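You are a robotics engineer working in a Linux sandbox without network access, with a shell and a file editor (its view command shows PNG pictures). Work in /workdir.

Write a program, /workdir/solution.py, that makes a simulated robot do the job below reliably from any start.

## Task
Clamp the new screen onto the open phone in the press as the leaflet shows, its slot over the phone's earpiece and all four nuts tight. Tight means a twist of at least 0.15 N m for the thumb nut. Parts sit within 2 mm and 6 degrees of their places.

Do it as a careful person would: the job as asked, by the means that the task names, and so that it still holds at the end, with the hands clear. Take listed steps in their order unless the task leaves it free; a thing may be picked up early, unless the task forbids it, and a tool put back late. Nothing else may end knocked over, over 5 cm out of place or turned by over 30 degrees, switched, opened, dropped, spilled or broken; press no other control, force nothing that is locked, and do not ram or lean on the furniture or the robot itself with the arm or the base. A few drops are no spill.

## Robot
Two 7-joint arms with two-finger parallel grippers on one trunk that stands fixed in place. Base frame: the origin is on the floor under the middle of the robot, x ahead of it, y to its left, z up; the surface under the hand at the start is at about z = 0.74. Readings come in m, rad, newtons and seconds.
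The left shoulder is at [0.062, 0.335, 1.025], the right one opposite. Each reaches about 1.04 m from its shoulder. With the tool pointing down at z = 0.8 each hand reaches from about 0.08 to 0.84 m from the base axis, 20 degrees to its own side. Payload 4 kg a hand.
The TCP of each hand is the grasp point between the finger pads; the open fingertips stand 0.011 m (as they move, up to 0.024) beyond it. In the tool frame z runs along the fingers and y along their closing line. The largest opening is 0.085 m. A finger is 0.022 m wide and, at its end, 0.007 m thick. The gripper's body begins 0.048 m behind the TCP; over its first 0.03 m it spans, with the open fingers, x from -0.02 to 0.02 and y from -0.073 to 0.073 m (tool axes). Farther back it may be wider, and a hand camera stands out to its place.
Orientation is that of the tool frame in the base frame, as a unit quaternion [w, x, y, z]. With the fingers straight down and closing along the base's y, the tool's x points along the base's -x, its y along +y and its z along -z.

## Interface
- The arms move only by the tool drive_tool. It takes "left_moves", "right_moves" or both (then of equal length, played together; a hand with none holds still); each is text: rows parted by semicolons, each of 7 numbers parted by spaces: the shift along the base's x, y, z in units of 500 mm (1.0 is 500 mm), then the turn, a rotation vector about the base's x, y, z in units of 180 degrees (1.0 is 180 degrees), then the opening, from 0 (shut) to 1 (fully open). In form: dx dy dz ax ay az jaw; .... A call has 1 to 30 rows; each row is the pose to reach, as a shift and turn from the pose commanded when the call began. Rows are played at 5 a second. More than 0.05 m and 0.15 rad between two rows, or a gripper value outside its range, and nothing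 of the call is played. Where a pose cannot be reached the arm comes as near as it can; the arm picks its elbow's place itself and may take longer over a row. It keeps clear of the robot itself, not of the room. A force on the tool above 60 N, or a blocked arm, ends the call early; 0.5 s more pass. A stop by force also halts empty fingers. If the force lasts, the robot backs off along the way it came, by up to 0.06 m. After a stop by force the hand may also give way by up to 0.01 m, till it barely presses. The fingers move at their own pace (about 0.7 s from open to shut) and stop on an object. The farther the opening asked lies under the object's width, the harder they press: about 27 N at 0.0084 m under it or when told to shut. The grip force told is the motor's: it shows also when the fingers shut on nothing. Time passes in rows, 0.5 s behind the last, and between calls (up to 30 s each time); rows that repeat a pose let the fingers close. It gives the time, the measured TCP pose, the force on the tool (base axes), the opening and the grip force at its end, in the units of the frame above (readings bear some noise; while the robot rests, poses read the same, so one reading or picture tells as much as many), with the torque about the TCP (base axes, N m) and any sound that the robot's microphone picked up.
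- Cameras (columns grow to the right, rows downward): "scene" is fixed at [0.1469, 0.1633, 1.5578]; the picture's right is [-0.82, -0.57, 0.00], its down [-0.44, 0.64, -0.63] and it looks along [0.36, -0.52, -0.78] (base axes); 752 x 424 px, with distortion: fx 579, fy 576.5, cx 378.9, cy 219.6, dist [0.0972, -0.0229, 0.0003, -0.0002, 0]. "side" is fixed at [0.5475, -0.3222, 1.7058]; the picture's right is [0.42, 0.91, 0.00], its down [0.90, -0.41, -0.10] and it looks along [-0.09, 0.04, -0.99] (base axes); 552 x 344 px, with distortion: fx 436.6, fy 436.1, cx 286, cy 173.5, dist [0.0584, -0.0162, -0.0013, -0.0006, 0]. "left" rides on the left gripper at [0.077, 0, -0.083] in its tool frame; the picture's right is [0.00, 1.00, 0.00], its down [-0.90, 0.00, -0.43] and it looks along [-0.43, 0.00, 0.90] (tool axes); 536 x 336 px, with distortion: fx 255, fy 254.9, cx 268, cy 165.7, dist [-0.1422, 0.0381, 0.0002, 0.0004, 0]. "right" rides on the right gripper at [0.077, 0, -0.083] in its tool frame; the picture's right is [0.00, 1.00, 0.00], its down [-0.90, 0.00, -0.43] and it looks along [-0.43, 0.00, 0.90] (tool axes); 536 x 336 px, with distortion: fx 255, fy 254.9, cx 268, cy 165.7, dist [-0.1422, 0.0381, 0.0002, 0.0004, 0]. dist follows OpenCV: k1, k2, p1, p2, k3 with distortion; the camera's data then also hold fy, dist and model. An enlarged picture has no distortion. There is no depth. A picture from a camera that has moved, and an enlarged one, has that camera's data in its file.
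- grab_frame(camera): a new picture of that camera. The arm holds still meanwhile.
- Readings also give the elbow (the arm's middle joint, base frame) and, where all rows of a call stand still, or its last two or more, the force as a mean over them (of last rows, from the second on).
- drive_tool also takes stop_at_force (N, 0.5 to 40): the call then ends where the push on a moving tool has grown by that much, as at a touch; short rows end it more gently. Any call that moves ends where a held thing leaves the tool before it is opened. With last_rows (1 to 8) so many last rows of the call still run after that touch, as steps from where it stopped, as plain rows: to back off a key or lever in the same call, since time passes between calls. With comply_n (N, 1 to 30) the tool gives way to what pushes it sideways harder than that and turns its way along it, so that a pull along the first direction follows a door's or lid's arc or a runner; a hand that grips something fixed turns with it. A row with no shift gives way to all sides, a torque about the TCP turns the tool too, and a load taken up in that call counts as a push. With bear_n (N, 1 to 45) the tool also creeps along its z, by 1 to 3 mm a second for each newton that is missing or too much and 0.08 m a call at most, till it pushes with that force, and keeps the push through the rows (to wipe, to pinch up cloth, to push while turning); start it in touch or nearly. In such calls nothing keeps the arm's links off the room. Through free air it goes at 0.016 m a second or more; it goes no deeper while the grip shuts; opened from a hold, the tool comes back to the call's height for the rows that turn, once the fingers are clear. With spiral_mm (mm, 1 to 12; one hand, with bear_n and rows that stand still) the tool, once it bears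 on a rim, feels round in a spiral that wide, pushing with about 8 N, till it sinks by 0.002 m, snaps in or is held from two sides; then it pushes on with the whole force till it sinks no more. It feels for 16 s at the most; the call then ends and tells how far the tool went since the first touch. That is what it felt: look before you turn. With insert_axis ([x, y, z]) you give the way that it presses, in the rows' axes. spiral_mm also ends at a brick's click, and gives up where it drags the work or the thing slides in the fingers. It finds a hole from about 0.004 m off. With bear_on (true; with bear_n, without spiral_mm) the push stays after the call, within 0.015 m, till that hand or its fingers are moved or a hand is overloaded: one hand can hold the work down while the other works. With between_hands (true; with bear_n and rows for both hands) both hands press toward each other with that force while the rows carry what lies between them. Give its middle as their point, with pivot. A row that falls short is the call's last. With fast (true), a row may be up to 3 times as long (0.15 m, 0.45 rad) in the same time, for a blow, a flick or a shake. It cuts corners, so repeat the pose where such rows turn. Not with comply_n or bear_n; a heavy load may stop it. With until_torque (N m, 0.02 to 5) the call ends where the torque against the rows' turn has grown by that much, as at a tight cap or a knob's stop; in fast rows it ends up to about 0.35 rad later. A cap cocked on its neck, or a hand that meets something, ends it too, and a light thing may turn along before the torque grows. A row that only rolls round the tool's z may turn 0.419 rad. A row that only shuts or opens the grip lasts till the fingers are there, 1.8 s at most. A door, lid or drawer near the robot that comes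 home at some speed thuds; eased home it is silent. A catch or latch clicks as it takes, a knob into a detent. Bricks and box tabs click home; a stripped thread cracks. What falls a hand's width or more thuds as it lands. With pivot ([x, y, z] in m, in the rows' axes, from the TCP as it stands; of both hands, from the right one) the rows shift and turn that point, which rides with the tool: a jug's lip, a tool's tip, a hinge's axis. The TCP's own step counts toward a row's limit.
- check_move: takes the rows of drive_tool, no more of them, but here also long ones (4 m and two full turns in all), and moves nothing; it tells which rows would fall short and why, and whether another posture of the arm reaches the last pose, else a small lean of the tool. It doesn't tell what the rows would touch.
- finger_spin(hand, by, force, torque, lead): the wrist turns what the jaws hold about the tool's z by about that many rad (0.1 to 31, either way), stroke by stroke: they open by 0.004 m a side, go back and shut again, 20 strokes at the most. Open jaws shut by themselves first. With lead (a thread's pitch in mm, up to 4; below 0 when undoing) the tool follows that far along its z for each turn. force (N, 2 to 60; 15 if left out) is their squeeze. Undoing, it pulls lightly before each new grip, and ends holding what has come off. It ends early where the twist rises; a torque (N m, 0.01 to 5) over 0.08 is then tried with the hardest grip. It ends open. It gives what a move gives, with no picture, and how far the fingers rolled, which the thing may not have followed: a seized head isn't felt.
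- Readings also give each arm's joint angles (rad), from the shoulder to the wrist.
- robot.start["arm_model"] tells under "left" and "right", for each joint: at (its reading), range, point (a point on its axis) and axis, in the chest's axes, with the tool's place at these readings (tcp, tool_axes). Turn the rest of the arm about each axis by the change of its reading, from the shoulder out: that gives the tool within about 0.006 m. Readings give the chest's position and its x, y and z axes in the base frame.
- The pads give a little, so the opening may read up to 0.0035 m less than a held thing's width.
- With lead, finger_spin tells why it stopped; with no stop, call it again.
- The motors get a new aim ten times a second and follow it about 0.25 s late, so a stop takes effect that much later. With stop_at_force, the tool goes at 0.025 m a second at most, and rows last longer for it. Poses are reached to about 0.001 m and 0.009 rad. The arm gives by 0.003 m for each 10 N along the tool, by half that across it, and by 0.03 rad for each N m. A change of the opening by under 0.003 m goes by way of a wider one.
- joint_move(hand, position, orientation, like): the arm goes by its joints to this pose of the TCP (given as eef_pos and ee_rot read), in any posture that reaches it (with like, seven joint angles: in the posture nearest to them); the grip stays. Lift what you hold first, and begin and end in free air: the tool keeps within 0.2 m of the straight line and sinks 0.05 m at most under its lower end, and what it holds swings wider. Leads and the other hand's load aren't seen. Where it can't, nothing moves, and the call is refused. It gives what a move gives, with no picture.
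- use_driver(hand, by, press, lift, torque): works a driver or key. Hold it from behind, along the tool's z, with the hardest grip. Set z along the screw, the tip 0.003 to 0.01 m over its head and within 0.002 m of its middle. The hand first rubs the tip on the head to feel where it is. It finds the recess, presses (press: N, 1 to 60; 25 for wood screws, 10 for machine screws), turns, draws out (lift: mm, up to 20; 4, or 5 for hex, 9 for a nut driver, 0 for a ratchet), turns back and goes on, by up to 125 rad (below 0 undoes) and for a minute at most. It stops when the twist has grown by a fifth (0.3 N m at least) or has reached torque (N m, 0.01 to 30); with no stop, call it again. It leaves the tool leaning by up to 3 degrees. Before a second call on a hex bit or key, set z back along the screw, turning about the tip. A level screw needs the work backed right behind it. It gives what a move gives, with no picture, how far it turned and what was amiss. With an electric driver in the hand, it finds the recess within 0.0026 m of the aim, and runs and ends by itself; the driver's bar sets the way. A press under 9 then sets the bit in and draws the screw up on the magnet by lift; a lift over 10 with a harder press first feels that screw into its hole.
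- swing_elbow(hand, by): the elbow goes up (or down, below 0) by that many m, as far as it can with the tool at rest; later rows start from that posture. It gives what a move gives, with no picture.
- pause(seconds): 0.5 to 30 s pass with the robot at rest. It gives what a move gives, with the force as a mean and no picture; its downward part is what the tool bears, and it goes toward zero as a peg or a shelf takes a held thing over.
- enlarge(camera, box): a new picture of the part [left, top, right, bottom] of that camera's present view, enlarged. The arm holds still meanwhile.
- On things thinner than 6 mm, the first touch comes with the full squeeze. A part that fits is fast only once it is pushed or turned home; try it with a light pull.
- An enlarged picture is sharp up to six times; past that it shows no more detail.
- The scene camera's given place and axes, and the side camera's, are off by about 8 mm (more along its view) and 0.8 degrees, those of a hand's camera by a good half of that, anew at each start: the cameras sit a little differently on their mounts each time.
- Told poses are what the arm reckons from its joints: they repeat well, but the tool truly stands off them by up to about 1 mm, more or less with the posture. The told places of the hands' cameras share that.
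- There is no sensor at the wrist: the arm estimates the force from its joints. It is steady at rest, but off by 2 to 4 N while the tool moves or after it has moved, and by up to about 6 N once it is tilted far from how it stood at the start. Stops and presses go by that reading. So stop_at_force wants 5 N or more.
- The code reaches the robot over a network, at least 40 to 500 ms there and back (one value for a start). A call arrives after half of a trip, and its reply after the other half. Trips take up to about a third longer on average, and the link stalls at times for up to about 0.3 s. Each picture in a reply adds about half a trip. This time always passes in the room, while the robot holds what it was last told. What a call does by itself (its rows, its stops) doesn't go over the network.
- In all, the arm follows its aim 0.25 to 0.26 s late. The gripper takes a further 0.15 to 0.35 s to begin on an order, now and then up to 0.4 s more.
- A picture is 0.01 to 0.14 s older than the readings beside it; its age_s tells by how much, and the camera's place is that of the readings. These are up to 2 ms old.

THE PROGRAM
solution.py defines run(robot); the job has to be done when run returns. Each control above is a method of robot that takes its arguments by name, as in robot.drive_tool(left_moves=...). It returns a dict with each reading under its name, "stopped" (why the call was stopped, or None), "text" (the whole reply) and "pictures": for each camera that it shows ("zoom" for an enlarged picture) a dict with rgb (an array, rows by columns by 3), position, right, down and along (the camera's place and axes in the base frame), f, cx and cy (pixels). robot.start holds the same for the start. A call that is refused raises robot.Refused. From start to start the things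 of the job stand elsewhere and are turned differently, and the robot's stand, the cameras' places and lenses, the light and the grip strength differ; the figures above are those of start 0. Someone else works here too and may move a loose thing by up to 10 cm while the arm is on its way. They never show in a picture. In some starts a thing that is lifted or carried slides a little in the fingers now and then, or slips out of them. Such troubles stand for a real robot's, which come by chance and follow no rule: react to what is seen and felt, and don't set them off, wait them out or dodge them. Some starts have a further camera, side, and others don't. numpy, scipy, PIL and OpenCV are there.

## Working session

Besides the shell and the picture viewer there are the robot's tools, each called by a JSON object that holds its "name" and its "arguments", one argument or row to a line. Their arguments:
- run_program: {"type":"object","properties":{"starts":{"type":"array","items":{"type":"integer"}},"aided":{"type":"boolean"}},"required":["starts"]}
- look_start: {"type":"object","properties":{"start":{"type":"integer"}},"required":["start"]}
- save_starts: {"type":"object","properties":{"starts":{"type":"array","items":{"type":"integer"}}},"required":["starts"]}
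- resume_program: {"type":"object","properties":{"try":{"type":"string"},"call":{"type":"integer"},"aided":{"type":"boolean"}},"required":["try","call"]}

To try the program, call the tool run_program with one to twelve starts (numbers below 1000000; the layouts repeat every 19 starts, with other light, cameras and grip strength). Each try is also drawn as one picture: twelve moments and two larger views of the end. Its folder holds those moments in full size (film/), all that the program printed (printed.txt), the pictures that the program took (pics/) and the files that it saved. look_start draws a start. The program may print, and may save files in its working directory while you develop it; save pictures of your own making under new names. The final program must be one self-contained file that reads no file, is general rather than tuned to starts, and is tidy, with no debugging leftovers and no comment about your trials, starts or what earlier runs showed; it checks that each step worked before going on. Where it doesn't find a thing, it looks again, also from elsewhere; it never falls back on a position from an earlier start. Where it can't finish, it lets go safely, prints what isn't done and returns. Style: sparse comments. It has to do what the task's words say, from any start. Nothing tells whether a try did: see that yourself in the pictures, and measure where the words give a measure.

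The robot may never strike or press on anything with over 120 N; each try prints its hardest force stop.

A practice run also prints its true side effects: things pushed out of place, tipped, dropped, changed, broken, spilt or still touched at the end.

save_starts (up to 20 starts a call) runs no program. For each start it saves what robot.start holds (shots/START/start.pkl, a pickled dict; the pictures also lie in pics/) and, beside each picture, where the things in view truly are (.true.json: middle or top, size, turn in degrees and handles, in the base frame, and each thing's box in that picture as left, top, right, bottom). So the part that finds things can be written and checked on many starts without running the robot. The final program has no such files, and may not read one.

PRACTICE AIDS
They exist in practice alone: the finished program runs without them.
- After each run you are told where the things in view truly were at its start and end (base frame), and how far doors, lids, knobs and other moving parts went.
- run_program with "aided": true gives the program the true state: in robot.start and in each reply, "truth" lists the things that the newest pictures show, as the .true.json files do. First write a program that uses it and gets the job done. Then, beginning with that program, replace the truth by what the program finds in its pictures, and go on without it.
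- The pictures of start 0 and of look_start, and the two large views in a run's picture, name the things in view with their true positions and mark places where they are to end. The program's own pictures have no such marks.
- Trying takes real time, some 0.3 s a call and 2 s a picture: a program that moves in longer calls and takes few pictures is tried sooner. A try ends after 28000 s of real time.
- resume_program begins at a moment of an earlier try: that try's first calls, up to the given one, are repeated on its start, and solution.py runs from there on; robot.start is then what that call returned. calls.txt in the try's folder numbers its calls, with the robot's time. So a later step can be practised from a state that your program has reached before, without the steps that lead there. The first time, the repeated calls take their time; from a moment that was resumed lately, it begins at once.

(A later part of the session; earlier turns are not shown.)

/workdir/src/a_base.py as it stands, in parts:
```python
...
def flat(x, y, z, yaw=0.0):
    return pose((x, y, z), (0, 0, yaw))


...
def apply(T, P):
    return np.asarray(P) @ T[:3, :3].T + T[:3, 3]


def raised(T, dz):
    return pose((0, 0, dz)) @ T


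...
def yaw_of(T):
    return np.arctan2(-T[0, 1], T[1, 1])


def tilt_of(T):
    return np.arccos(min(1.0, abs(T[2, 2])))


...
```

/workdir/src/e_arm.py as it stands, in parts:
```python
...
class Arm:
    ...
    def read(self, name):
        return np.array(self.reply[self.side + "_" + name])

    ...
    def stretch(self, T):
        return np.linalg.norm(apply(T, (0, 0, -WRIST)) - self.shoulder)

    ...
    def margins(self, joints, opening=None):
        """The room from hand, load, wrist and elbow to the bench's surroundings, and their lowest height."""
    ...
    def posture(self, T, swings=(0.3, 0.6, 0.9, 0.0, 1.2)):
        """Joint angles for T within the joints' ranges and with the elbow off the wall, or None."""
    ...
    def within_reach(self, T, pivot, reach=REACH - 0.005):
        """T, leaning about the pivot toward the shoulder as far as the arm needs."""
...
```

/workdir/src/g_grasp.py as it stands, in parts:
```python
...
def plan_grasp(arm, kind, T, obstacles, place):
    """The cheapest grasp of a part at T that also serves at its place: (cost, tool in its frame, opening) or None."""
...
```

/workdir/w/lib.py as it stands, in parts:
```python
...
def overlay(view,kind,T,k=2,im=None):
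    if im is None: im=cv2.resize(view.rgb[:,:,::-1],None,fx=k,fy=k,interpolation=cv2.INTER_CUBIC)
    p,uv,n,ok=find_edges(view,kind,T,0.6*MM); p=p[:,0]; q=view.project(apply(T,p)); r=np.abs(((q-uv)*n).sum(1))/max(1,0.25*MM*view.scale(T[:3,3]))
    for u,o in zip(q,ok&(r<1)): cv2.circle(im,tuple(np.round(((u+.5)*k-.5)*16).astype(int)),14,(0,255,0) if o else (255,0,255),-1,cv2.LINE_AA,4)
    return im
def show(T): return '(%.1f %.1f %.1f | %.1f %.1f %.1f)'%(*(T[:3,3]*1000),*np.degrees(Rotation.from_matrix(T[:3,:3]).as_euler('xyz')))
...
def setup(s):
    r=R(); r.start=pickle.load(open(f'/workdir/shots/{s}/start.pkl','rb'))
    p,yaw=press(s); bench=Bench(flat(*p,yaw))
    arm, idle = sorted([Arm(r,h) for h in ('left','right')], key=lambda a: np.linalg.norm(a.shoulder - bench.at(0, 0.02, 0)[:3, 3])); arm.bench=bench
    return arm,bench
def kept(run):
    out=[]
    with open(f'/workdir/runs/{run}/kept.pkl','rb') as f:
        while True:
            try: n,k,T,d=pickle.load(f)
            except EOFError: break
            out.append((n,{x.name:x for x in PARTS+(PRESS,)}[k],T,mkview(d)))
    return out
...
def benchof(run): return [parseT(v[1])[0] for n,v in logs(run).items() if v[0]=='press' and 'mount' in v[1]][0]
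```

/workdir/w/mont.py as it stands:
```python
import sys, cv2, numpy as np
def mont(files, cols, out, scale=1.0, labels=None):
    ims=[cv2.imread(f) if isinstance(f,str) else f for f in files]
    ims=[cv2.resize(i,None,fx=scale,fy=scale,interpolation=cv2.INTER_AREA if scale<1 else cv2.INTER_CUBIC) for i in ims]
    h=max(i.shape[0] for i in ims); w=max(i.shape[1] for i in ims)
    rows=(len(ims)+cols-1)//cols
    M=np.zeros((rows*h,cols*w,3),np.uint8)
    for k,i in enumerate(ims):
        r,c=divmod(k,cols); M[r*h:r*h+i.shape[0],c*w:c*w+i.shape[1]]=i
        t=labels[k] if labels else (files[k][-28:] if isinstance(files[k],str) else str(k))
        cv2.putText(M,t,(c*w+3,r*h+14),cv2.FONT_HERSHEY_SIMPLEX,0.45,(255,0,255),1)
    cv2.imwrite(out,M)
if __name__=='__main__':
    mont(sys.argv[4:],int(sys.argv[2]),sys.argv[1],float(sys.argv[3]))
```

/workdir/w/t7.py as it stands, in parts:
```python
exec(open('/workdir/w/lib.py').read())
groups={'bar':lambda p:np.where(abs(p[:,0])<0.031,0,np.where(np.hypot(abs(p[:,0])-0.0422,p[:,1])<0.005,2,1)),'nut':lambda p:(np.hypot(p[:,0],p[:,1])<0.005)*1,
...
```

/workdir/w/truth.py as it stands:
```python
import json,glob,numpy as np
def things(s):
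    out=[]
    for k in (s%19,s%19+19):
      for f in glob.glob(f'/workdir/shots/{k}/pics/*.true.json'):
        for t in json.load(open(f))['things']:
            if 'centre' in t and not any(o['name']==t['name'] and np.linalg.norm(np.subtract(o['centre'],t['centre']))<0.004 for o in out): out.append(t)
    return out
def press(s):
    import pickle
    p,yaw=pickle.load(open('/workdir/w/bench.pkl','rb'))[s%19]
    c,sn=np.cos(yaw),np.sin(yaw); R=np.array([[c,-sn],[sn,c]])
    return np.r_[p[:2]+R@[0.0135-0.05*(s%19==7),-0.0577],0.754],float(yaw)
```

```bash
cd /workdir && python3 w/sum.py 018; ls runs | tail -30; ls runs/018_start7
```

```text
start1 | pad@22 d(0.1 -0.0 1.4) | phone@45 LOW0.00 | phone@52 d(0.0 -0.6 -0.0) | screen@80 d(0.2 0.7 3.8) | bar@106 d(0.0 0.5 0.0) | bar@134 d(0.3 0.5 -0.1) | nut@162 d(-0.0 0.2 0.0) | nut@190 d(-0.7 -0.1 0.5) | nut@214 d(-0.4 -0.1 0.5) | nut@242 d(-0.3 0.2 0.8)
start3 | pad@22 d(0.2 -0.2 0.8) | phone@46 d(0.6 0.2 -0.6) | screen@73 d(-0.1 -1.6 2.6) | bar@97 d(-0.1 0.2 -0.1) | bar@128 d(-0.3 0.3 -0.3) | nut@158 d(0.1 0.1 0.2) | nut@182 d(0.9 -0.5 -0.4) s0.69(1.3 0.3 1.5|0.2 -0.8) | nut@206 SLID@220(-0.5 1.2|-0.1 -2.2) d(-0.9 -0.4 1.6) d(0.1 -0.2 1.8) d(-0.2 -0.4 0.9) | nut@246 d(-0.0 0.2 -0.3)
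start5 | pad@22 d(0.5 -0.2 2.8) | phone@47 d(-0.3 0.1 0.0) | screen@73 d(0.2 -1.5 1.4) | bar@99 d(-0.1 -0.5 -0.2) | bar@128 d(0.4 -0.5 -0.3) | nut@157 d(0.1 0.3 0.6) | nut@181 d(-0.2 -0.3 0.9) | nut@211 h0.37 SLID@225(5.7 1.4|0.1 -18.0) | nut@229 h0.41 SLID@247(3.2 4.7|-0.0 -10.6) | nut@251 gNone EXC
start6 | pad@23 d(0.2 -0.6 1.5) | phone@46 d(0.2 -0.3 -0.2) | screen@75 d(0.1 -1.4 2.3) | bar@102 d(0.5 0.6 -0.8) | bar@133 LOST@145 s0.09(-0.8 -0.4 3.3|0.0 -0.9) s0.11(-0.2 -1.2 -1.9|-0.0 -0.8) | bar@152 d(-0.0 -0.2 -0.7) | nut@182 d(-0.5 0.1 0.6) | nut@205 LOST@216 s0.08(2.1 -2.1 11.0|-0.1 1.7) s0.04(0.1 -0.1 -1.0|0.0 -0.1) | nut@223 d(-0.3 0.1 0.9) | nut@248 d(-0.3 -0.7 0.4) | nut@272 | nut@272 | nut@272 | nut@272 | nut@272 | nut@272 | nut@272 | nut@272 EXC
start7 | pad@25 d(0.1 0.4 1.6) | phone@54 d(-0.0 -0.5 0.0) | screen@79 d(0.2 -1.2 2.4) s1.00(-0.0 -1.4 0.6|-0.3 0.2) | bar@102 d(-0.4 -0.5 0.4) s0.68(-0.4 -0.4 0.8|0.1 1.3) | bar@131 d(0.1 -0.1 0.7) s0.80(0.4 -0.5 0.9|0.1 1.3) | nut@160 d(-0.7 -0.1 0.9) | nut@184 d(-0.2 -0.2 1.0) | nut@207 d(-0.4 -0.6 0.6) | nut@230 h0.50 SLID@240(-0.3 0.3|3.1 -1.7) h0.69 SLID@242(-0.8 0.8|3.0 1.5) d(1.1 0.6 -0.9)
start11 | pad@23 d(-0.2 0.2 2.1) s0.97(-0.6 0.1 -1.5|-0.0 0.7) | phone@47 d(0.2 -0.0 -1.3) | screen@72 d(0.5 -0.7 4.1) | bar@97 d(-0.6 -0.2 -1.4) | bar@127 gNone EXC
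start13 | pad@22 d(-0.4 0.1 1.6) | phone@46 LOW0.02 | phone@53 d(0.0 0.4 0.0) | screen@93 d(0.2 0.1 3.6) | bar@117 SLID@131(-2.1 -0.5|-0.1 0.3) d(0.5 -0.1 -0.7) | bar@146 d(-0.0 0.4 -0.4) | nut@174 d(-0.6 -0.2 0.6) | nut@198 d(-0.6 -0.6 1.1) | nut@223 h0.36 SLID@237(-2.8 -4.3|-0.4 2.3) | nut@241 d(-0.0 -0.7 0.3) | nut@272 | nut@279 | nut@285 | nut@289 d(-0.2 0.4 0.7)
start14 | pad@22 d(-0.1 0.1 1.8) | phone@45 LOST@67 s0.25(1.7 2.4 3.2|-0.3 -0.2) s0.13(1.7 2.0 2.9|-0.1 0.1) s0.24(0.5 1.3 0.9|0.3 1.8) | phone@76 d(0.0 0.1 0.2) | screen@101 LOST@112 s0.18(-1.2 -0.4 6.2|-0.0 0.3) s0.28(-0.9 -1.9 -0.3|0.0 1.9) | screen@119 LOST@132 s0.43(-0.6 -0.1 6.6|0.0 1.3) s0.27(-0.7 -1.7 -0.0|-0.0 1.8) | screen@139 d(0.0 -1.0 2.3) | bar@165 d(0.3 -0.1 -0.3) | bar@194 d(-0.2 0.2 -0.1) | nut@223 d(-0.7 -0.2 1.3) | nut@246 d(-0.7 -0.3 0.7) | nut@270 d(-0.7 -0.4 1.3) | nut@293 d(-0.5 0.2 1.1)
start15 | pad@23 d(-0.3 -0.1 1.8) | phone@46 d(-0.3 -0.6 0.0) | screen@70 d(0.7 -1.3 3.4) | bar@93 d(0.0 -0.7 -0.5) | bar@123 d(-0.4 0.1 -0.5) | nut@151 d(-0.5 0.3 0.9) | nut@176 d(-0.2 -0.2 0.5) | nut@201 d(-0.5 -0.2 0.4) | nut@225 d(-0.7 0.0 0.9)
start16 | pad@22 d(0.1 0.4 2.0) | phone@52 d(0.6 -0.3 -0.4) | screen@75 d(0.4 0.2 3.5) | bar@98 d(0.4 0.4 -0.5) | bar@126 d(0.2 -0.4 -0.2) | nut@154 d(-0.1 0.3 1.5) | nut@179 d(-0.1 -0.3 0.5) | nut@204 SLID@218(-0.4 -5.6|0.6 30.5) | nut@224 | nut@230 | nut@234 | nut@242 | nut@250 | nut@258 | nut@266 EXC
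start17 | pad@21 d(-0.1 -0.6 2.2) | phone@47 d(-0.2 -0.2 -0.3) | screen@78 d(1.2 -1.4 4.0) | bar@102 s0.04(-0.3 -0.3 3.1|0.2 -1.7) s0.10(-0.5 -0.6 -2.7|-0.0 -0.9) | bar@122 d(0.2 -0.1 -0.3) | bar@152 d(-0.0 0.2 -0.1) | nut@180 d(-0.8 0.3 0.8) | nut@203 d(-0.4 -0.5 0.9) | nut@227 SLID@241(0.8 2.9|-0.3 -7.0) d(-1.6 -0.5 2.7) SLID@248(1.6 -1.8|0.1 1.2) d(-0.6 -0.2 0.9) s0.31(4.9 0.4 8.1|0.5 1.2) | nut@262 d(-0.7 -0.3 0.8)
start18 | pad@23 d(0.0 0.0 6.3) d(0.7 0.2 2.9) SLID@57(-0.5 0.3|0.1 -2.2) d(0.5 0.8 3.0) | phone@68 d(-0.3 0.0 0.9) | screen@92 d(0.4 0.6 3.3) | bar@119 d(-0.2 -0.1 -1.0) | bar@153 d(0.2 0.1 -0.8) | nut@183 d(-0.6 0.2 0.5) | nut@207 d(-0.5 -0.3 0.7) | nut@234 d(-0.7 -0.2 0.7) | nut@257 d(-0.2 -0.1 0.5)
015_start1
015_start10
015_start11
015_start12
015_start2
015_start3
015_start4
015_start5
015_start6
015_start7
015_start8
016_start0
016_start11
016_start2
016_start4
016_start8
016_start9
017_start4
018_start1
018_start11
018_start13
018_start14
018_start15
018_start16
018_start17
018_start18
018_start3
018_start5
018_start6
018_start7
calls.txt
film
film.png
kept.pkl
log.txt
pics
printed.txt
replies.txt
solution.py
```

```bash
cd /workdir && grep -n -A22 "install screen" runs/018_start7/log.txt | cut -c1-200 | head -60; echo; tail -45 runs/018_start6/log.txt | cut -c1-200
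```

```text
53:[79] install screen 162.4
54-[82]   notice screen [0.87, 0.87] (24.3 -159.6 -1.2 | 0.1 0.0 -2.6)
55-[82]   notice bar []
56-[82]   notice nut []
57-[82]  grasp 0.0044 (0.0 -0.0 18.5 | 180.0 0.0 -0.0) 0.063
58-[85]  low look 1.0 (24.5 -159.6 -1.0 | 0.1 0.2 -2.5)
59-[88]  closed 0.0547 31.0 (-0.4 0.1 18.6 | -180.0 0.1 -0.1)
60-[89]  hold 1.0 (-0.5 0.2 18.5 | 179.6 -0.0 -0.1) (-0.1 -0.2 0.2 | -0.4 0.1 0.1)
61-[91]  hold 1.0 (-0.5 0.3 18.4 | 179.3 -0.1 -0.2) (0.0 -0.1 0.0 | -0.3 0.0 0.1)
62-[93]  local press 0.2872 (-0.3 0.3 -0.0 | -0.0 0.0 -0.0)
63-[93]  hold 1.0 (-0.5 -0.0 18.4 | 179.1 -0.1 -0.1) (-0.0 0.3 -0.0 | -0.2 0.0 -0.0)
64-[97]  hold 1.0 (-0.4 0.2 18.4 | 178.9 -0.1 -0.1) (0.1 -0.2 0.1 | -0.2 -0.1 -0.0)
65-[98]  down True 0.0024 0.0113 (0.2 -1.2 2.4 | -0.5 -0.1 -0.2) [0.4 0.  1.4]
66-[102]  seated 1.0 (-0.0 -1.4 0.6 | -0.3 0.2 -0.1)
67-[102] install bar 196.5
68-[105]   notice bar [0.98, 0.98, 0.89, 0.89] (69.7 168.6 -11.8 | 0.0 -0.1 88.8) (1.8 155.0 -11.8 | 0.0 -0.1 102.6)
69-[105]   notice nut []
70-[105]  grasp 0.5177 (0.0 -0.0 26.3 | 180.0 0.0 -0.0) 0.026
71-[108]  low look 1.0 (69.6 168.4 -11.6 | 0.1 0.1 88.8)
72-[111]  closed 0.0179 23.2 (-0.2 0.3 26.1 | 179.8 0.0 -0.1)
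73-[112]  hold 1.0 (-0.3 -0.7 26.4 | 179.9 -0.2 -0.0) (-0.1 0.7 -0.3 | -0.1 0.2 0.0)
74-[114]  hold 0.9495 (-0.4 -1.2 27.4 | 179.9 -0.4 -0.2) (-0.1 0.5 -1.0 | -0.0 0.2 0.1)
75-[116]  local press 0.6053 (0.2 -0.2 0.0 | -0.0 0.0 0.0)

[228]  grasp 0.0088 (0.0 -0.0 26.5 | 180.0 0.0 -0.0) 0.0324
[231]  low look 1.0 (-146.6 30.8 -11.9 | 0.0 0.2 0.0)
[234]  closed 0.0236 33.0 (-0.0 -0.1 26.8 | -179.8 0.1 -0.0)
[235]  hold 0.9706 (-0.0 0.8 26.6 | -179.9 0.0 180.0) (0.0 0.8 0.2 | 0.1 -0.1 0.0)
[237]  hold 0.9429 (0.4 0.7 26.7 | -179.8 -0.4 -180.0) (-0.4 -0.1 -0.1 | 0.1 0.5 -0.0)
[239]  local press 0.4348 (0.4 0.1 0.0 | -0.0 0.0 0.1)
[239]  hold 0.9444 (-0.2 0.6 26.5 | -179.8 0.0 -180.0) (0.6 -0.2 0.2 | 0.0 -0.5 0.0)
[243]  hold 0.8056 (0.4 1.0 26.2 | -179.7 -0.1 -180.0) (-0.7 0.5 0.3 | 0.1 0.2 -0.0)
[244]  down True 0.0009 0.0339 (-0.3 0.1 0.9 | 0.2 0.1 0.0) [1.  0.6 0.5]
[248]  seated 0.9028 (0.1 0.2 0.4 | 0.0 0.0 0.0)
[248] install nut 461.0
[251]   notice nut [0.96, 0.96] (-192.9 70.6 -11.8 | -0.1 0.1 6.9)
[251]  grasp 0.0081 (0.0 -0.0 26.5 | 180.0 0.0 -0.0) 0.0324
[254]  low look 0.9861 (-193.4 70.5 -12.1 | -0.0 0.1 6.9)
[257]  closed 0.0248 33.7 (0.4 0.2 26.6 | 180.0 0.1 -0.1)
[258]  hold 0.85 (0.3 0.9 26.4 | -179.6 -0.0 180.0) (0.2 0.9 0.1 | 0.4 -0.1 0.0)
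[260]  hold 0.8194 (0.3 1.3 26.4 | -179.1 0.5 180.0) (-0.0 0.4 0.0 | 0.5 -0.5 0.0)
[262]  local press 0.4771 (-0.4 -0.1 0.0 | 0.0 -0.0 0.0)
[262]  hold 0.9028 (-0.4 0.9 26.2 | -179.0 0.2 180.0) (0.7 -0.4 0.2 | 0.1 0.3 -0.0)
[266]  hold 0.8056 (0.6 0.8 25.9 | -178.9 0.1 180.0) (-0.9 -0.1 0.3 | 0.1 0.1 -0.0)
[267]  down False 0.0004 0.0328 (-0.3 -0.7 0.4 | -0.1 -0.2 0.0) [-2.   1.4  4. ]
[271]  seated 0.9444 (-0.2 0.3 0.3 | 0.1 -0.0 0.0)
[272] install nut 498.5
[272] install nut 498.5
[272] install nut 498.5
[272] install nut 498.5
[272] install nut 498.5
[272] install nut 498.5
[272] install nut 498.5
[272] install nut 498.5
[272] Traceback (most recent call last):
  File "solution.py", line 1239, in run
    try: _run(_Spy(robot)); print('finished')
         ~~~~^^^^^^^^^^^^^
  File "solution.py", line 1219, in run
    Job(arm, bench).do()
    ~~~~~~~~~~~~~~~~~~^^
  File "solution.py", line 1204, in do
    self.install(NUT, bench.at(*stud, NUT_LEVEL), STUD_TOP)
    ~~~~~~~~~~~~^^^^^^^^^^^^^^^^^^^^^^^^^^^^^^^^^^^^^^^^^^^
  File "solution.py", line 1131, in install
    raise Trouble("the %s could not be put in its place" % kind.name)
<run_path>.Trouble: the nut could not be put in its place

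[272] cpu 74.3156
```

```bash
cd /workdir && sed -n '/^\[211\] install/,$p' runs/018_start5/log.txt | cut -c1-170 | head -50; echo ----; sed -n '/^\[204\] install/,$p' runs/018_start16/log.txt | cut -c1-170 | head -60; grep -n "notice nut" runs/018_start6/log.txt | head -5 | cut -c1-250
```

```text
[211] install nut 400.1
[214]   notice nut [0.77, 0.77, 0.16] (-61.7 276.9 -12.0 | -0.0 0.1 0.0)
[214]  grasp 0.0486 (0.0 -0.0 26.5 | 180.0 0.0 -0.0) 0.0324
[217]  low look 0.9861 (-62.9 276.8 -14.0 | 0.1 -0.2 0.0)
[220]  closed 0.0236 20.3 (-0.1 -0.2 27.0 | 180.0 0.1 -0.2)
[221]  hold 0.973 (-0.3 0.5 26.6 | 179.9 -0.4 180.0) (0.2 0.5 0.4 | -0.1 0.3 0.0)
[223]  hold 0.9444 (0.4 0.7 26.4 | 179.8 -0.6 180.0) (-0.7 0.2 0.2 | -0.1 0.1 0.0)
[225]  local press 0.5306 (-0.2 0.0 -0.0 | -0.0 0.0 0.1)
[225]  hold 0.3714 (-5.3 0.6 25.0 | 179.8 17.5 179.9) (5.7 -0.1 1.4 | 0.1 -18.0 0.0)
[229] install nut 444.7
[233]   notice nut [0.96, 0.96, 0.96, 0.96, 0.96, 0.49, 0.49, 0.49, 0.49, 0.22, 0.21, 0.2, 0.16, 0.16, 0.15] (64.1 264.6 -12.3 | -0.0 0.1 7.3) (-50.6 276.0 -12.0 | -0.0 0
[236]   notice nut [0.87, 0.87] (-50.4 275.7 -12.0 | -0.0 0.1 -2.6)
[236]  grasp 0.0546 (0.0 -0.0 26.5 | 180.0 0.0 -0.0) 0.0324
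[239]  low look 0.9722 (-51.3 275.7 -13.9 | 0.0 -0.2 -2.6)
[242]  closed 0.024 20.8 (0.0 -0.1 27.1 | -180.0 0.2 0.0)
[243]  hold 0.95 (-0.7 1.0 27.3 | 179.9 -0.4 180.0) (0.7 1.0 -0.2 | -0.1 0.2 0.0)
[245]  hold 0.9474 (-0.3 0.5 26.2 | 179.9 -0.5 180.0) (-0.4 -0.5 1.1 | 0.0 0.1 0.0)
[247]  local press 0.5104 (-0.1 0.0 -0.0 | -0.0 -0.0 0.0)
[247]  hold 0.4062 (-3.6 0.0 21.5 | 179.9 10.1 180.0) (3.2 -0.5 4.7 | -0.0 -10.6 -0.0)
[251] install nut 504.5
[255]   notice nut [0.97, 0.97, 0.97, 0.97, 0.97, 0.59, 0.56, 0.51, 0.45, 0.45, 0.45, 0.45, 0.4, 0.25, 0.25, 0.2, 0.18] (64.2 264.4 -12.3 | -0.0 0.1 7.3) (32.5 19.2 10.2 
[257]   notice nut [0.84, 0.51] (-57.5 -52.7 7.4 | -1.9 8.8 -0.0)
[257]  grasp None None None
[257] Traceback (most recent call last):
  File "solution.py", line 1239, in run
    try: _run(_Spy(robot)); print('finished')
         ~~~~^^^^^^^^^^^^^
  File "solution.py", line 1219, in run
    Job(arm, bench).do()
    ~~~~~~~~~~~~~~~~~~^^
  File "solution.py", line 1204, in do
    self.install(NUT, bench.at(*stud, NUT_LEVEL), STUD_TOP)
    ~~~~~~~~~~~~^^^^^^^^^^^^^^^^^^^^^^^^^^^^^^^^^^^^^^^^^^^
  File "solution.py", line 1119, in install
    found = self.approach(part, place)
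  File "solution.py", line 968, in approach
    self.make_room(part, place)
    ~~~~~~~~~~~~~~^^^^^^^^^^^^^
  File "solution.py", line 976, in make_room
    raise Trouble("there is no room to grip the %s" % part.kind.name)
<run_path>.Trouble: there is no room to grip the nut

[257] cpu 37.9572
----
[204] install nut 358.9
[207]   notice nut [0.95, 0.89, 0.89, 0.85] (73.5 261.8 -16.0 | -1.1 0.2 -0.0) (0.1 255.9 -12.3 | -0.1 0.0 0.0)
[207]  grasp 0.0255 (0.0 -0.0 26.5 | 180.0 0.0 -0.0) 0.0324
[210]  low look 0.9583 (-0.3 255.9 -12.4 | -0.1 0.0 0.0)
[213]  closed 0.0239 23.6 (-0.2 0.1 26.7 | 179.9 0.0 0.2)
[214]  hold 0.9028 (0.8 -0.4 26.6 | 179.8 -0.3 180.0) (-1.0 -0.4 0.1 | -0.2 0.3 0.0)
[216]  hold 0.9444 (1.2 -0.5 26.2 | 179.6 -0.7 180.0) (-0.4 -0.1 0.4 | -0.2 0.4 0.0)
[218]  local press 0.5248 (-0.5 -0.0 -0.0 | -0.0 0.0 0.0)
[218]  hold 0.8293 (1.6 -0.5 31.8 | -179.9 -31.3 -178.7) (-0.4 0.1 -5.6 | 0.6 30.5 -1.1)
[224] install nut 399.6
[228]   notice nut [0.84, 0.83, 0.8, 0.8, 0.8, 0.79, 0.79, 0.56, 0.46, 0.27, 0.27, 0.26, 0.26] (73.3 262.1 -12.4 | -0.1 0.0 0.0) (28.1 21.1 11.1 | -5.5 1.7 0.1)
[230]   notice nut [0.67, 0.25]
[230] install nut 415.2
[232]   notice nut [0.77, 0.76, 0.75, 0.64, 0.49, 0.31, 0.27, 0.26, 0.23, 0.22, 0.22, 0.22, 0.14, 0.14, 0.14, 0.13, 0.13, 0.12] (-52.7 -49.5 4.8 | -2.1 6.0 -2.5) (71.6 26
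[234]   notice nut [0.76]
[234] install nut 423.3
[236]   notice nut [0.83, 0.83, 0.82, 0.82, 0.79, 0.78, 0.78]
[238]   notice nut [0.71, 0.68, 0.68, 0.56, 0.47, 0.24, 0.24, 0.24, 0.16, 0.13] (72.2 266.7 -19.0 | -14.0 -0.1 -0.6)
[240]   notice nut [0.9, 0.9, 0.9, 0.88, 0.84, 0.84, 0.81, 0.79, 0.72, 0.71, 0.65, 0.63, 0.31, 0.21, 0.12] (-46.6 -61.8 9.3 | -3.9 2.1 -0.1) (72.7 261.5 -18.1 | -12.9 0.3
[242]   notice nut [0.85, 0.53]
[242] install nut 436.1
[244]   notice nut [0.67, 0.66, 0.65, 0.62, 0.6, 0.6, 0.38]
[246]   notice nut [0.69, 0.65, 0.56, 0.49, 0.26, 0.24, 0.24, 0.24, 0.22, 0.19, 0.16]
[248]   notice nut [0.92, 0.91, 0.9, 0.9, 0.84, 0.82, 0.8, 0.78, 0.73, 0.72, 0.72, 0.62, 0.22, 0.18, 0.13, 0.13] (-46.8 -61.9 9.3 | -3.8 2.3 -0.1) (72.8 261.2 -17.3 | -12
[250]   notice nut [0.83, 0.32]
[250] install nut 448.7
[252]   notice nut [0.71, 0.7, 0.69, 0.62, 0.61, 0.61, 0.28]
[254]   notice nut [0.74, 0.69, 0.65, 0.56, 0.51, 0.35, 0.25, 0.24, 0.16, 0.14, 0.14] (72.9 262.8 -15.9 | -14.7 -0.0 -0.6)
[256]   notice nut [0.9, 0.9, 0.89, 0.89, 0.88, 0.85, 0.8, 0.78, 0.72, 0.68, 0.63, 0.62, 0.39, 0.2, 0.15, 0.14, 0.11, 0.1] (-46.8 -62.2 9.1 | -4.0 2.1 -0.1) (72.9 260.4 -
[258]   notice nut [0.72, 0.41]
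[258] install nut 462.1
[260]   notice nut [0.65, 0.65, 0.63, 0.6, 0.59, 0.59]
[262]   notice nut [0.75, 0.67, 0.66, 0.61, 0.5, 0.24, 0.24, 0.24, 0.17, 0.17, 0.17, 0.16] (72.9 262.2 -14.7 | -15.0 0.0 -0.7)
[264]   notice nut [0.91, 0.9, 0.9, 0.9, 0.89, 0.86, 0.83, 0.82, 0.8, 0.74, 0.66, 0.59, 0.21, 0.15, 0.13, 0.13] (-46.5 -61.6 9.5 | -4.1 2.4 -0.1) (72.9 260.4 -15.2 | -14.
[266]   notice nut [0.83]
[266] install nut 474.1
[268]   notice nut [0.66, 0.65, 0.64, 0.62, 0.61, 0.61]
[270]   notice nut [0.71, 0.69, 0.66, 0.6, 0.28, 0.25, 0.25, 0.25, 0.19, 0.16, 0.15] (72.7 261.9 -14.3 | -15.0 0.1 -0.7)
[272]   notice nut [0.9, 0.89, 0.89, 0.89, 0.88, 0.84, 0.81, 0.79, 0.72, 0.64, 0.62, 0.6, 0.2, 0.2, 0.12, 0.11, 0.11, 0.11] (-47.1 -62.5 8.3 | -4.1 2.3 -0.1) (73.0 260.2 
[274]   notice nut [0.83]
[274] Traceback (most recent call last):
  File "solution.py", line 1239, in run
    try: _run(_Spy(robot)); print('finished')
         ~~~~^^^^^^^^^^^^^
  File "solution.py", line 1219, in run
    Job(arm, bench).do()
    ~~~~~~~~~~~~~~~~~~^^
  File "solution.py", line 1204, in do
    self.install(NUT, bench.at(*stud, NUT_LEVEL), STUD_TOP)
    ~~~~~~~~~~~~^^^^^^^^^^^^^^^^^^^^^^^^^^^^^^^^^^^^^^^^^^^
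  File "solution.py", line 1131, in install
    raise Trouble("the %s could not be put in its place" % kind.name)
<run_path>.Trouble: the nut could not be put in its place

[274] cpu 53.9079
11:[21]   notice nut [0.77, 0.75, 0.62, 0.56] (54.2 249.1 -12.4 | -0.1 0.1 -0.0) (-93.6 6.3 -11.9 | -0.1 0.1 -0.0) (-146.9 32.0 -11.8 | -0.1 0.1 -0.0) (-193.7 70.7 -11.8 | -0.1 0.1 0.0)
16:[23]   notice nut [0.88, 0.88, 0.76, 0.76, 0.53, 0.53, 0.16] (54.6 248.4 -12.4 | -0.1 0.1 -0.0) (-192.4 70.3 -11.8 | -0.1 0.1 0.0) (-93.0 6.4 -11.9 | -0.1 0.1 0.0)
22:[26]   notice nut [0.97, 0.97, 0.97, 0.97, 0.59] (-93.3 6.6 -11.9 | -0.1 0.1 0.0) (-146.5 32.2 -11.8 | -0.1 0.1 -0.0) (-193.1 70.9 -11.8 | -0.1 0.1 0.0)
37:[49]   notice nut [0.93, 0.93] (-146.8 31.2 -11.8 | -0.1 0.1 0.0)
52:[78]   notice nut []
```

```bash
cd /workdir && cat > w/k.py <<'E'
exec(open('/workdir/w/lib.py').read())
# usage: k.py run n1 n2 ... -> montage of kept views with overlay
ims=[]
cache={}
for a in sys.argv[1:]:
    run,ns=a.split(':'); ks=cache.setdefault(run,kept(run))
    for n in map(int,ns.split(',')):
        for m,k,T,v in ks:
            if m==n:
                im=overlay(v,k,T,k=1); cv2.putText(im,f'{run} {n}',(5,18),0,0.55,(255,255,255),2); ims.append(cv2.resize(im,(536,336)))
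while len(ims)%3: ims.append(0*ims[0])
cv2.imwrite('/workdir/w/a.png',np.vstack([np.hstack(ims[i:i+3]) for i in range(0,len(ims),3)]))
E
grep -E "hold" runs/018_start5/log.txt | tail -12 | cut -c1-20 | tr '\n' ' '; python3 w/k.py 018_start5:221,223,225,243,245,247 018_start16:214,216,218
```

```text
[175]  hold 0.9024 ( [193]  hold 0.875 (- [195]  hold 0.9512 ( [197]  hold 0.9444 ( [201]  hold 0.9444 ( [205]  hold 0.9444 ( [221]  hold 0.973 (- [223]  hold 0.9444 ( [225]  hold 0.3714 ( [243]  hold 0.95 (-0 [245]  hold 0.9474 ( [247]  hold 0.4062 ( 
```

View /workdir/w/a.png

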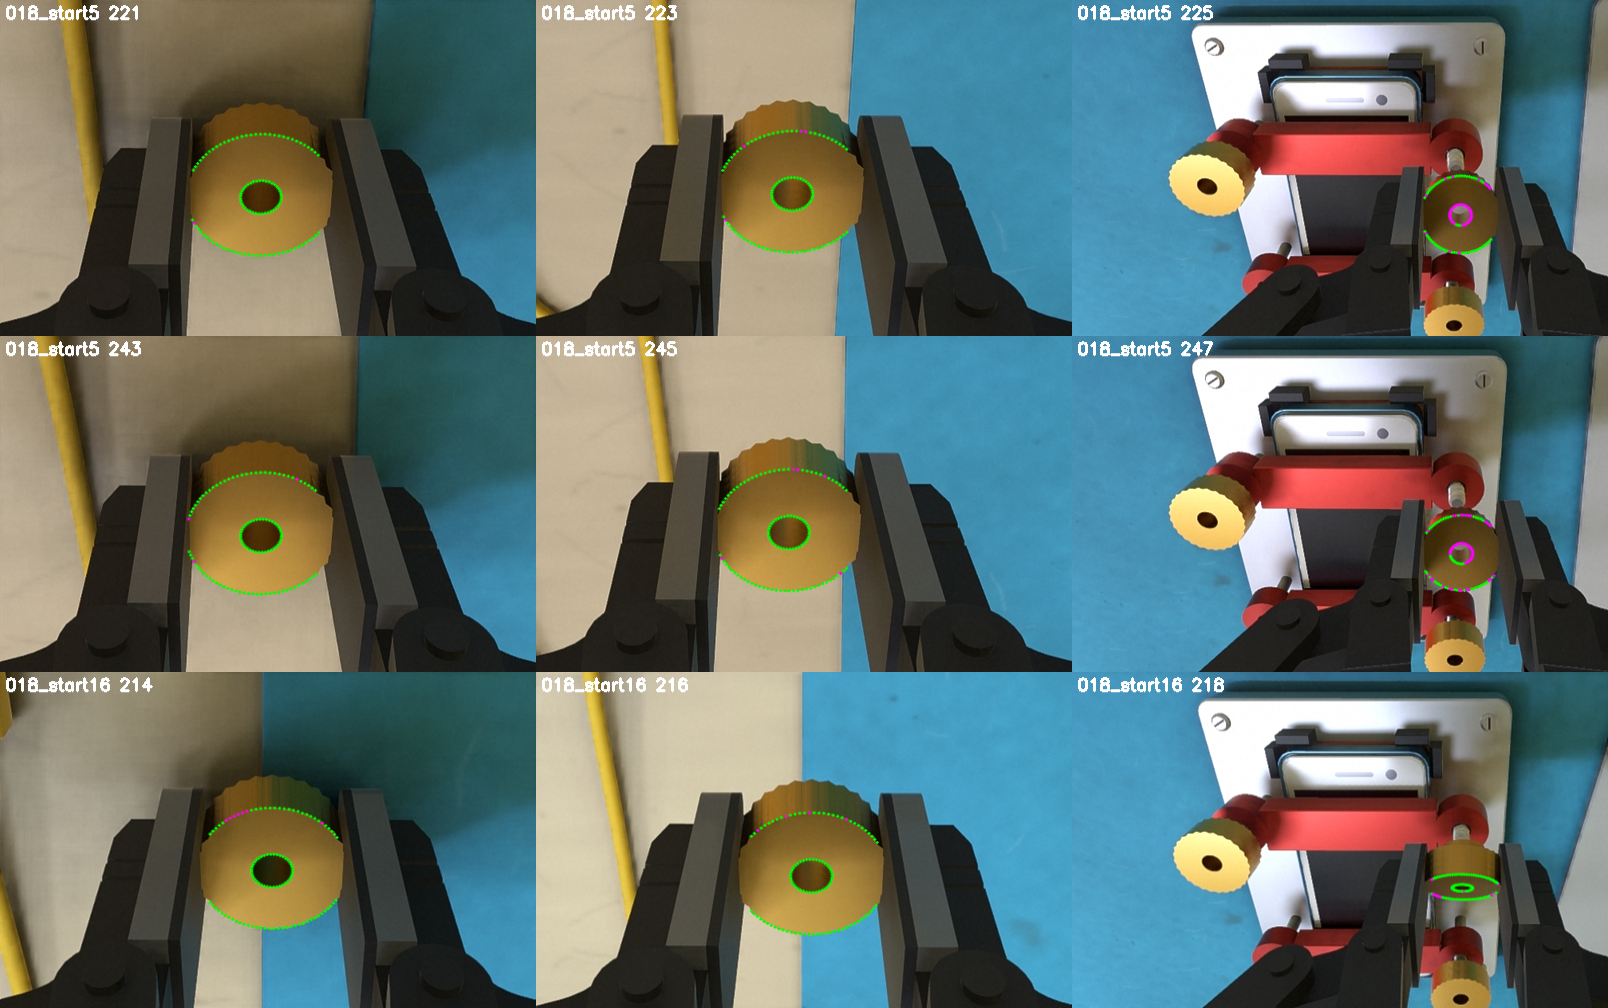

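```bash
cd /workdir && cat w/resume.py w/x1.py; cat > w/t8.py <<'E'
exec(open('/workdir/w/lib.py').read())
arm,bench=setup(6); bench.frame=benchof('018_start6'); print(show(bench.frame), arm.side, arm.shoulder)
T=bench.at(0.0546,0.2484,-0.012)
obs=apply(bench.frame,PRESS.tops)
for stud in STUDS:
    g=plan_grasp(arm,NUT,T,obs,bench.at(*stud,NUT_LEVEL)); print(stud,g and (g[0],show(g[1])), arm.stretch(bench.at(*stud,0.06)@DOWN))
print(arm.stretch(raised(T,0.026)@DOWN))
for turn in (0, 0.6, -0.6, 1.3, -1.3, 2.0, -2.0):
    point=T[:3,3]; distance=0.18
    P = flat(0, 0, 0, yaw_of(bench.frame)+np.pi + turn) @ DOWN
    P[:3, 3] = point - apply(P @ arm.camera, (0, -0.12 * distance, distance))
    P = arm.within_reach(P, point); j=arm.posture(P); print(turn,np.degrees(tilt_of(P)),j, j is not None and arm.margins(j,MAX_OPENING))
E
python3 w/t8.py; ls runs/018_start16/film runs/018_start16/pics | head -30; tail -3 runs/018_start6/replies.txt; cat runs/018_start6/printed.txt | tail -5
```

```text
def resume_job(robot, run, side='right'):
    import re
    s=int(run.split('start')[1]); st=_pickle.load(open('/workdir/shots/%d/start.pkl'%(s if s<38 else s%19),'rb'))
    now=dict(robot.start); robot=_Spy(robot); robot.start={**st,**{k:v for k,v in now.items() if k!='pictures'}}
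    arm=Arm(robot,side); first=_Spy(robot.r); first.start=st; arm.camera=Arm(first,side).camera
    line=[l for l in open('/workdir/runs/%s/log.txt'%run) if ' mount ' in l][0]; Ts=[]
    for m in re.finditer(r'\(([-\d. ]+)\|([-\d. ]+)\)',line):
        T=np.eye(4); T[:3,3]=np.array(m[1].split(),float)/1000; T[:3,:3]=Rotation.from_euler('xyz',np.array(m[2].split(),float),degrees=True).as_matrix(); Ts.append(T)
    arm.bench=Bench(flat(*Ts[0][:3,3],yaw_of(Ts[0]))); arm.mount=Ts[1]
    return Job(arm,arm.bench)
def run(robot):
    job=resume_job(robot,'016_start4'); arm=job.arm
    def yaws():
        r=arm.robot.grab_frame(camera='right'); T=r.get('truth'); T=T['things'] if isinstance(T,dict) else T
        return sorted((round(t['centre'][0],2),round(t['centre'][1],2),t['yaw']) for t in T if t['name']=='thumb nut')
    def state(tag):
        job.rise(0.06); arm.travel(job.bench.at(-0.02,0,0.12,np.pi)@DOWN); log(tag,yaws())
    state('start')
    for tq in (0.15,0.22,0.22,0.3):
        for stud in STUDS:
            job.spin(stud,0.0378,2.5,torque=tq); log('   ',{k:v for k,v in arm.reply.items() if not k.startswith(('left','right','pict','text','chest','truth'))})
        state(tq)
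    log(arm.reply['text'])
    stud=STUDS[1]; T=job.bench.at(*stud,0); T=flat(*T[:3,3],arm.heading(T[:3,3])+np.pi+0.5)@DOWN
    arm.jaw=0.033; arm.travel(raised(T,fingertip(NUT.width)+0.045)); arm.settle(raised(T,fingertip(NUT.width)+0.040)); arm.go(raised(arm.aim,-0.012),0.003); arm.set_jaw(0,3)
    P=arm.aim
    for a in np.arange(0,0.8,0.05):
        arm.go(P@pose(turn=(0,0,a)),hold=3); log('roll',a,rotvec(inv(P)@arm.tool)[2],arm.read('wrist_torque'),arm.read('grasp_force'),arm.reply.get('sound'),arm.reply['stopped'])
    arm.set_jaw(0.033,2); state('rolled')
(671.1 -255.4 754.1 | 0.1 -0.1 0.0) right [ 0.06 -0.33  1.02]
(0.0342, 0.04225) (np.float64(1.5418983240435917), '(-3.6 -2.1 28.1 | 180.0 -10.0 30.0)') 0.6608272996341037
(-0.0342, -0.04225) (np.float64(1.5248253879174234), '(-2.1 -3.6 28.1 | 180.0 -10.0 60.0)') 0.5832539502869647
(0.0342, -0.04225) (np.float64(1.5235355254999752), '(-2.1 -3.6 28.1 | 180.0 -10.0 60.0)') 0.6506600856308575
(-0.0342, 0.04225) (np.float64(1.5386544175835641), '(-3.0 -3.0 28.1 | 180.0 -10.0 45.0)') 0.594574926677787
0.7409104442768781
0 2.999999999995912 [ 0.53  1.19  0.3   0.53 -0.28  1.4  -0.38] (np.float64(0.057095735592521596), np.float64(0.8181278144737707))
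0.6 2.9999999999963984 [ 0.51  1.18  0.3   0.54 -0.28  1.39  0.24] (np.float64(0.0697350136346146), np.float64(0.8188023128107335))
-0.6 3.99999999999457 [ 0.54  1.19  0.3   0.52 -0.29  1.38 -0.99] (np.float64(0.03330445629806325), np.float64(0.8164977088358516))
1.3 3.9999999999946607 [ 0.5   1.18  0.3   0.54 -0.29  1.37  0.96] (np.float64(0.044861995971087365), np.float64(0.8166495326900678))
-1.3 5.999999999991871 [ 0.54  1.18  0.3   0.54 -0.29  1.34 -1.69] (np.float64(0.011791271238602047), np.float64(0.8152768650437379))
2.0 5.999999999991871 [ 0.49  1.17  0.3   0.56 -0.29  1.32  1.67] (np.float64(0.01082974867848241), np.float64(0.8150641571825353))
-2.0 7.999999999989194 [ 0.54  1.17  0.3   0.57 -0.29  1.29 -2.38] (np.float64(0.020437962843734864), np.float64(0.8163620725946792))
runs/018_start16/film:
00_0s.png
01_28s.png
02_52s.png
03_78s.png
04_103s.png
05_134s.png
06_157s.png
07_199s.png
08_255s.png
09_319s.png
10_396s.png
11_488s.png

runs/018_start16/pics:
000_left.json
000_left.png
000_right.json
000_right.png
000_scene.json
000_scene.png
000_side.json
000_side.png
004_zoom.json
004_zoom.png
007_zoom.json
007_zoom.png
009_zoom.json
009_zoom.png
012_zoom.json
270 drive_tool {} | None | 
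271 enlarge {'camera': 'right', 'box': [192, 138, 348, 235]} | None | 
272 drive_tool {} | None | 
FAILED Trouble('the nut could not be put in its place') at call 272
```

```bash
cd /workdir && grep "notice nut" runs/018_start6/log.txt | tail -9 | sed -E 's/\[[0-9., ]+\] \(/(/' | cut -c1-250; echo;  sed -n '/^\[272\] install/,/^\[289\] install/p' runs/018_start13/log.txt | sed -E 's/nut \[[0-9., ]+\]/nut/' | cut -c1-200; sed -n '/^\[102\] install/,/^\[122\] install/p' runs/018_start17/log.txt | cut -c1-150; sed -n 100,118p runs/018_start17/replies.txt | cut -c1-200
```

```text
[105]   notice nut (-93.7 6.1 -11.9 | -0.1 0.1 0.0) (-193.5 70.2 -11.8 | -0.1 0.1 0.0) (-146.9 31.6 -11.8 | -0.1 0.1 0.0)
[136]   notice nut (54.1 249.0 -12.4 | -0.1 0.1 -0.0)
[154]   notice nut (54.1 248.8 -12.4 | -0.1 0.1 -0.0) (-93.8 6.1 -11.9 | -0.1 0.1 0.0) (-146.7 31.7 -11.8 | -0.1 0.1 0.0)
[157]   notice nut (238.4 112.2 -15.1 | 6.3 4.1 0.3)
[185]   notice nut (-93.3 6.3 -11.9 | -0.1 0.1 0.0)
[208]   notice nut (-146.3 32.0 -11.8 | -0.1 0.1 0.0)
[225]   notice nut (-192.7 70.7 -11.8 | -0.1 0.1 6.9) (-146.3 31.1 -11.8 | -0.1 0.1 0.0)
[228]   notice nut (-146.6 31.0 -11.8 | -0.1 0.1 0.0)
[251]   notice nut (-192.9 70.6 -11.8 | -0.1 0.1 6.9)

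[272] install nut 549.5
[276]   notice nut (-11.9 273.6 -12.0 | -0.0 0.0 0.0)
[279]   notice nut
[279] install nut 561.8
[283]   notice nut (28.6 17.7 10.4 | -6.1 1.2 -0.1)
[285]   notice nut
[285] install nut 572.6
[287]   notice nut (-52.2 -48.8 6.6 | -1.8 6.7 -0.5)
[289]   notice nut
[289] install nut 580.0
[102] install bar 172.1
[105]   notice bar [0.95, 0.95, 0.21, 0.05] (-64.3 249.7 -12.0 | -0.0 0.1 11.9)
[105]   notice nut [0.99, 0.99, 0.93] (-24.5 192.6 -12.1 | -0.0 0.1 0.0) (-102.7 45.5 -11.8 | -0.0 0.1 -0.0)
[105]  grasp 0.3313 (0.0 -0.0 26.3 | 180.0 0.0 -0.0) 0.026
[108]  low look 0.9917 (-64.6 249.7 -12.0 | -0.2 0.2 11.9)
[111]  closed 0.018 29.6 (0.2 -0.1 26.3 | 180.0 0.1 -0.2)
[112]  hold 0.975 (0.1 -0.8 26.3 | 179.9 0.1 -0.1) (-0.1 0.8 0.0 | -0.1 0.0 0.1)
[114]  hold 0.9114 (-0.1 -0.7 26.9 | 179.9 -0.2 -0.0) (-0.3 -0.0 -0.6 | -0.0 0.3 -0.0)
[120]  seated 0.0417 (-0.3 -0.3 3.1 | 0.2 -1.7 -2.2)
[122]  seated 0.1 (-0.5 -0.6 -2.7 | -0.0 -0.9 2.6)
[122] install bar 203.1
100 drive_tool {} | None | 
101 drive_tool {} | None | 
102 enlarge {'camera': 'right', 'box': [96, 52, 437, 266]} | None | 
103 drive_tool {} | None | 
104 joint_move {'hand': 'right', 'position': [0.6062696088525947, -0.004419355164450016, 0.8332330548859461], 'orientation': [6.37357497000985e-18, 0.9945680517129757, 0.10408837837076586, -6.08997290
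105 grab_frame {'camera': 'right'} | None | 
106 drive_tool {} | None | 
107 drive_tool {'stop_at_force': 10} | None | 
108 enlarge {'camera': 'right', 'box': [98, 71, 448, 291]} | None | 
109 drive_tool {} | None | 
110 drive_tool {'stop_at_force': 7} | None | 
111 drive_tool {} | None | 
112 enlarge {'camera': 'right', 'box': [76, 66, 472, 315]} | None | 
113 drive_tool {} | None | 
114 enlarge {'camera': 'right', 'box': [74, 66, 470, 315]} | None | 
115 joint_move {'hand': 'right', 'position': [0.7053291134303651, -0.2540657057778563, 0.8238428887729873], 'orientation': [-0.001088875755335348, 0.7074462037425127, 0.7067649118526129, 0.00142917244
116 drive_tool {} | None | 
117 drive_tool {} | None | 
118 joint_move {'hand': 'right', 'position': [0.682921917742659, -0.25301027252619557, 0.8465105903097829], 'orientation': [-4.8392711587161225e-21, 0.9999999968770272, -7.90312955880081e-05, -6.12323
```

View /workdir/runs/018_start16/film/11_488s.png

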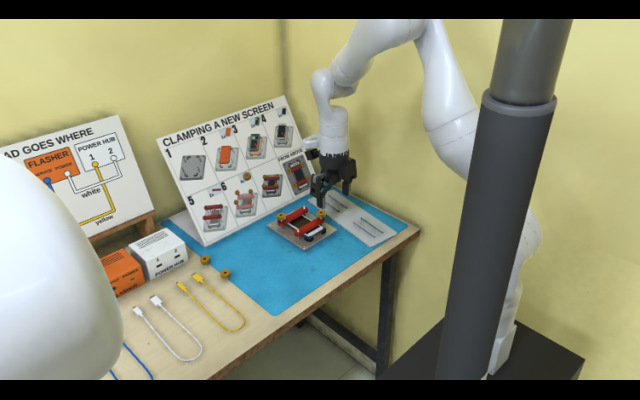

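```bash
cd /workdir && ls runs/018_start16/pics | grep png | tail -32 | tr '\n' ' '; python3 - <<'E'
import cv2,numpy as np,glob
fs=['018_start16/pics/228_right.png','018_start16/pics/238_right.png','018_start13/pics/276_right.png','018_start13/pics/279_right.png']
ims=[cv2.resize(cv2.imread('/workdir/runs/'+f),None,fx=1.4,fy=1.4,interpolation=cv2.INTER_CUBIC) for f in fs]
cv2.imwrite('/workdir/w/a.png',np.vstack([np.hstack(ims[:2]),np.hstack(ims[2:])]))
E
```

```text
229_zoom.png 234_zoom.png 240_zoom.png 244_right.png 247_zoom.png 252_zoom.png 254_zoom.png 256_zoom.png 267_right.png 269_right.png 272_right.png 274_right.png 276_right.png 278_right.png 280_right.png 282_right.png 284_right.png 287_right.png 289_right.png 291_right.png 293_right.png 295_right.png 297_right.png 299_right.png 302_right.png 304_right.png 306_right.png 308_right.png 310_right.png 312_right.png 314_right.png 316_right.png [ WARN:0@0.011] global loadsave.cpp:275 findDecoder imread_('/workdir/runs/018_start16/pics/228_right.png'): can't open/read file: check file path/integrity
Traceback (most recent call last):
  File "<stdin>", line 3, in <module>
cv2.error: OpenCV(4.12.0) /io/opencv/modules/imgproc/src/resize.cpp:4208: error: (-215:Assertion failed) !ssize.empty() in function 'resize'
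```

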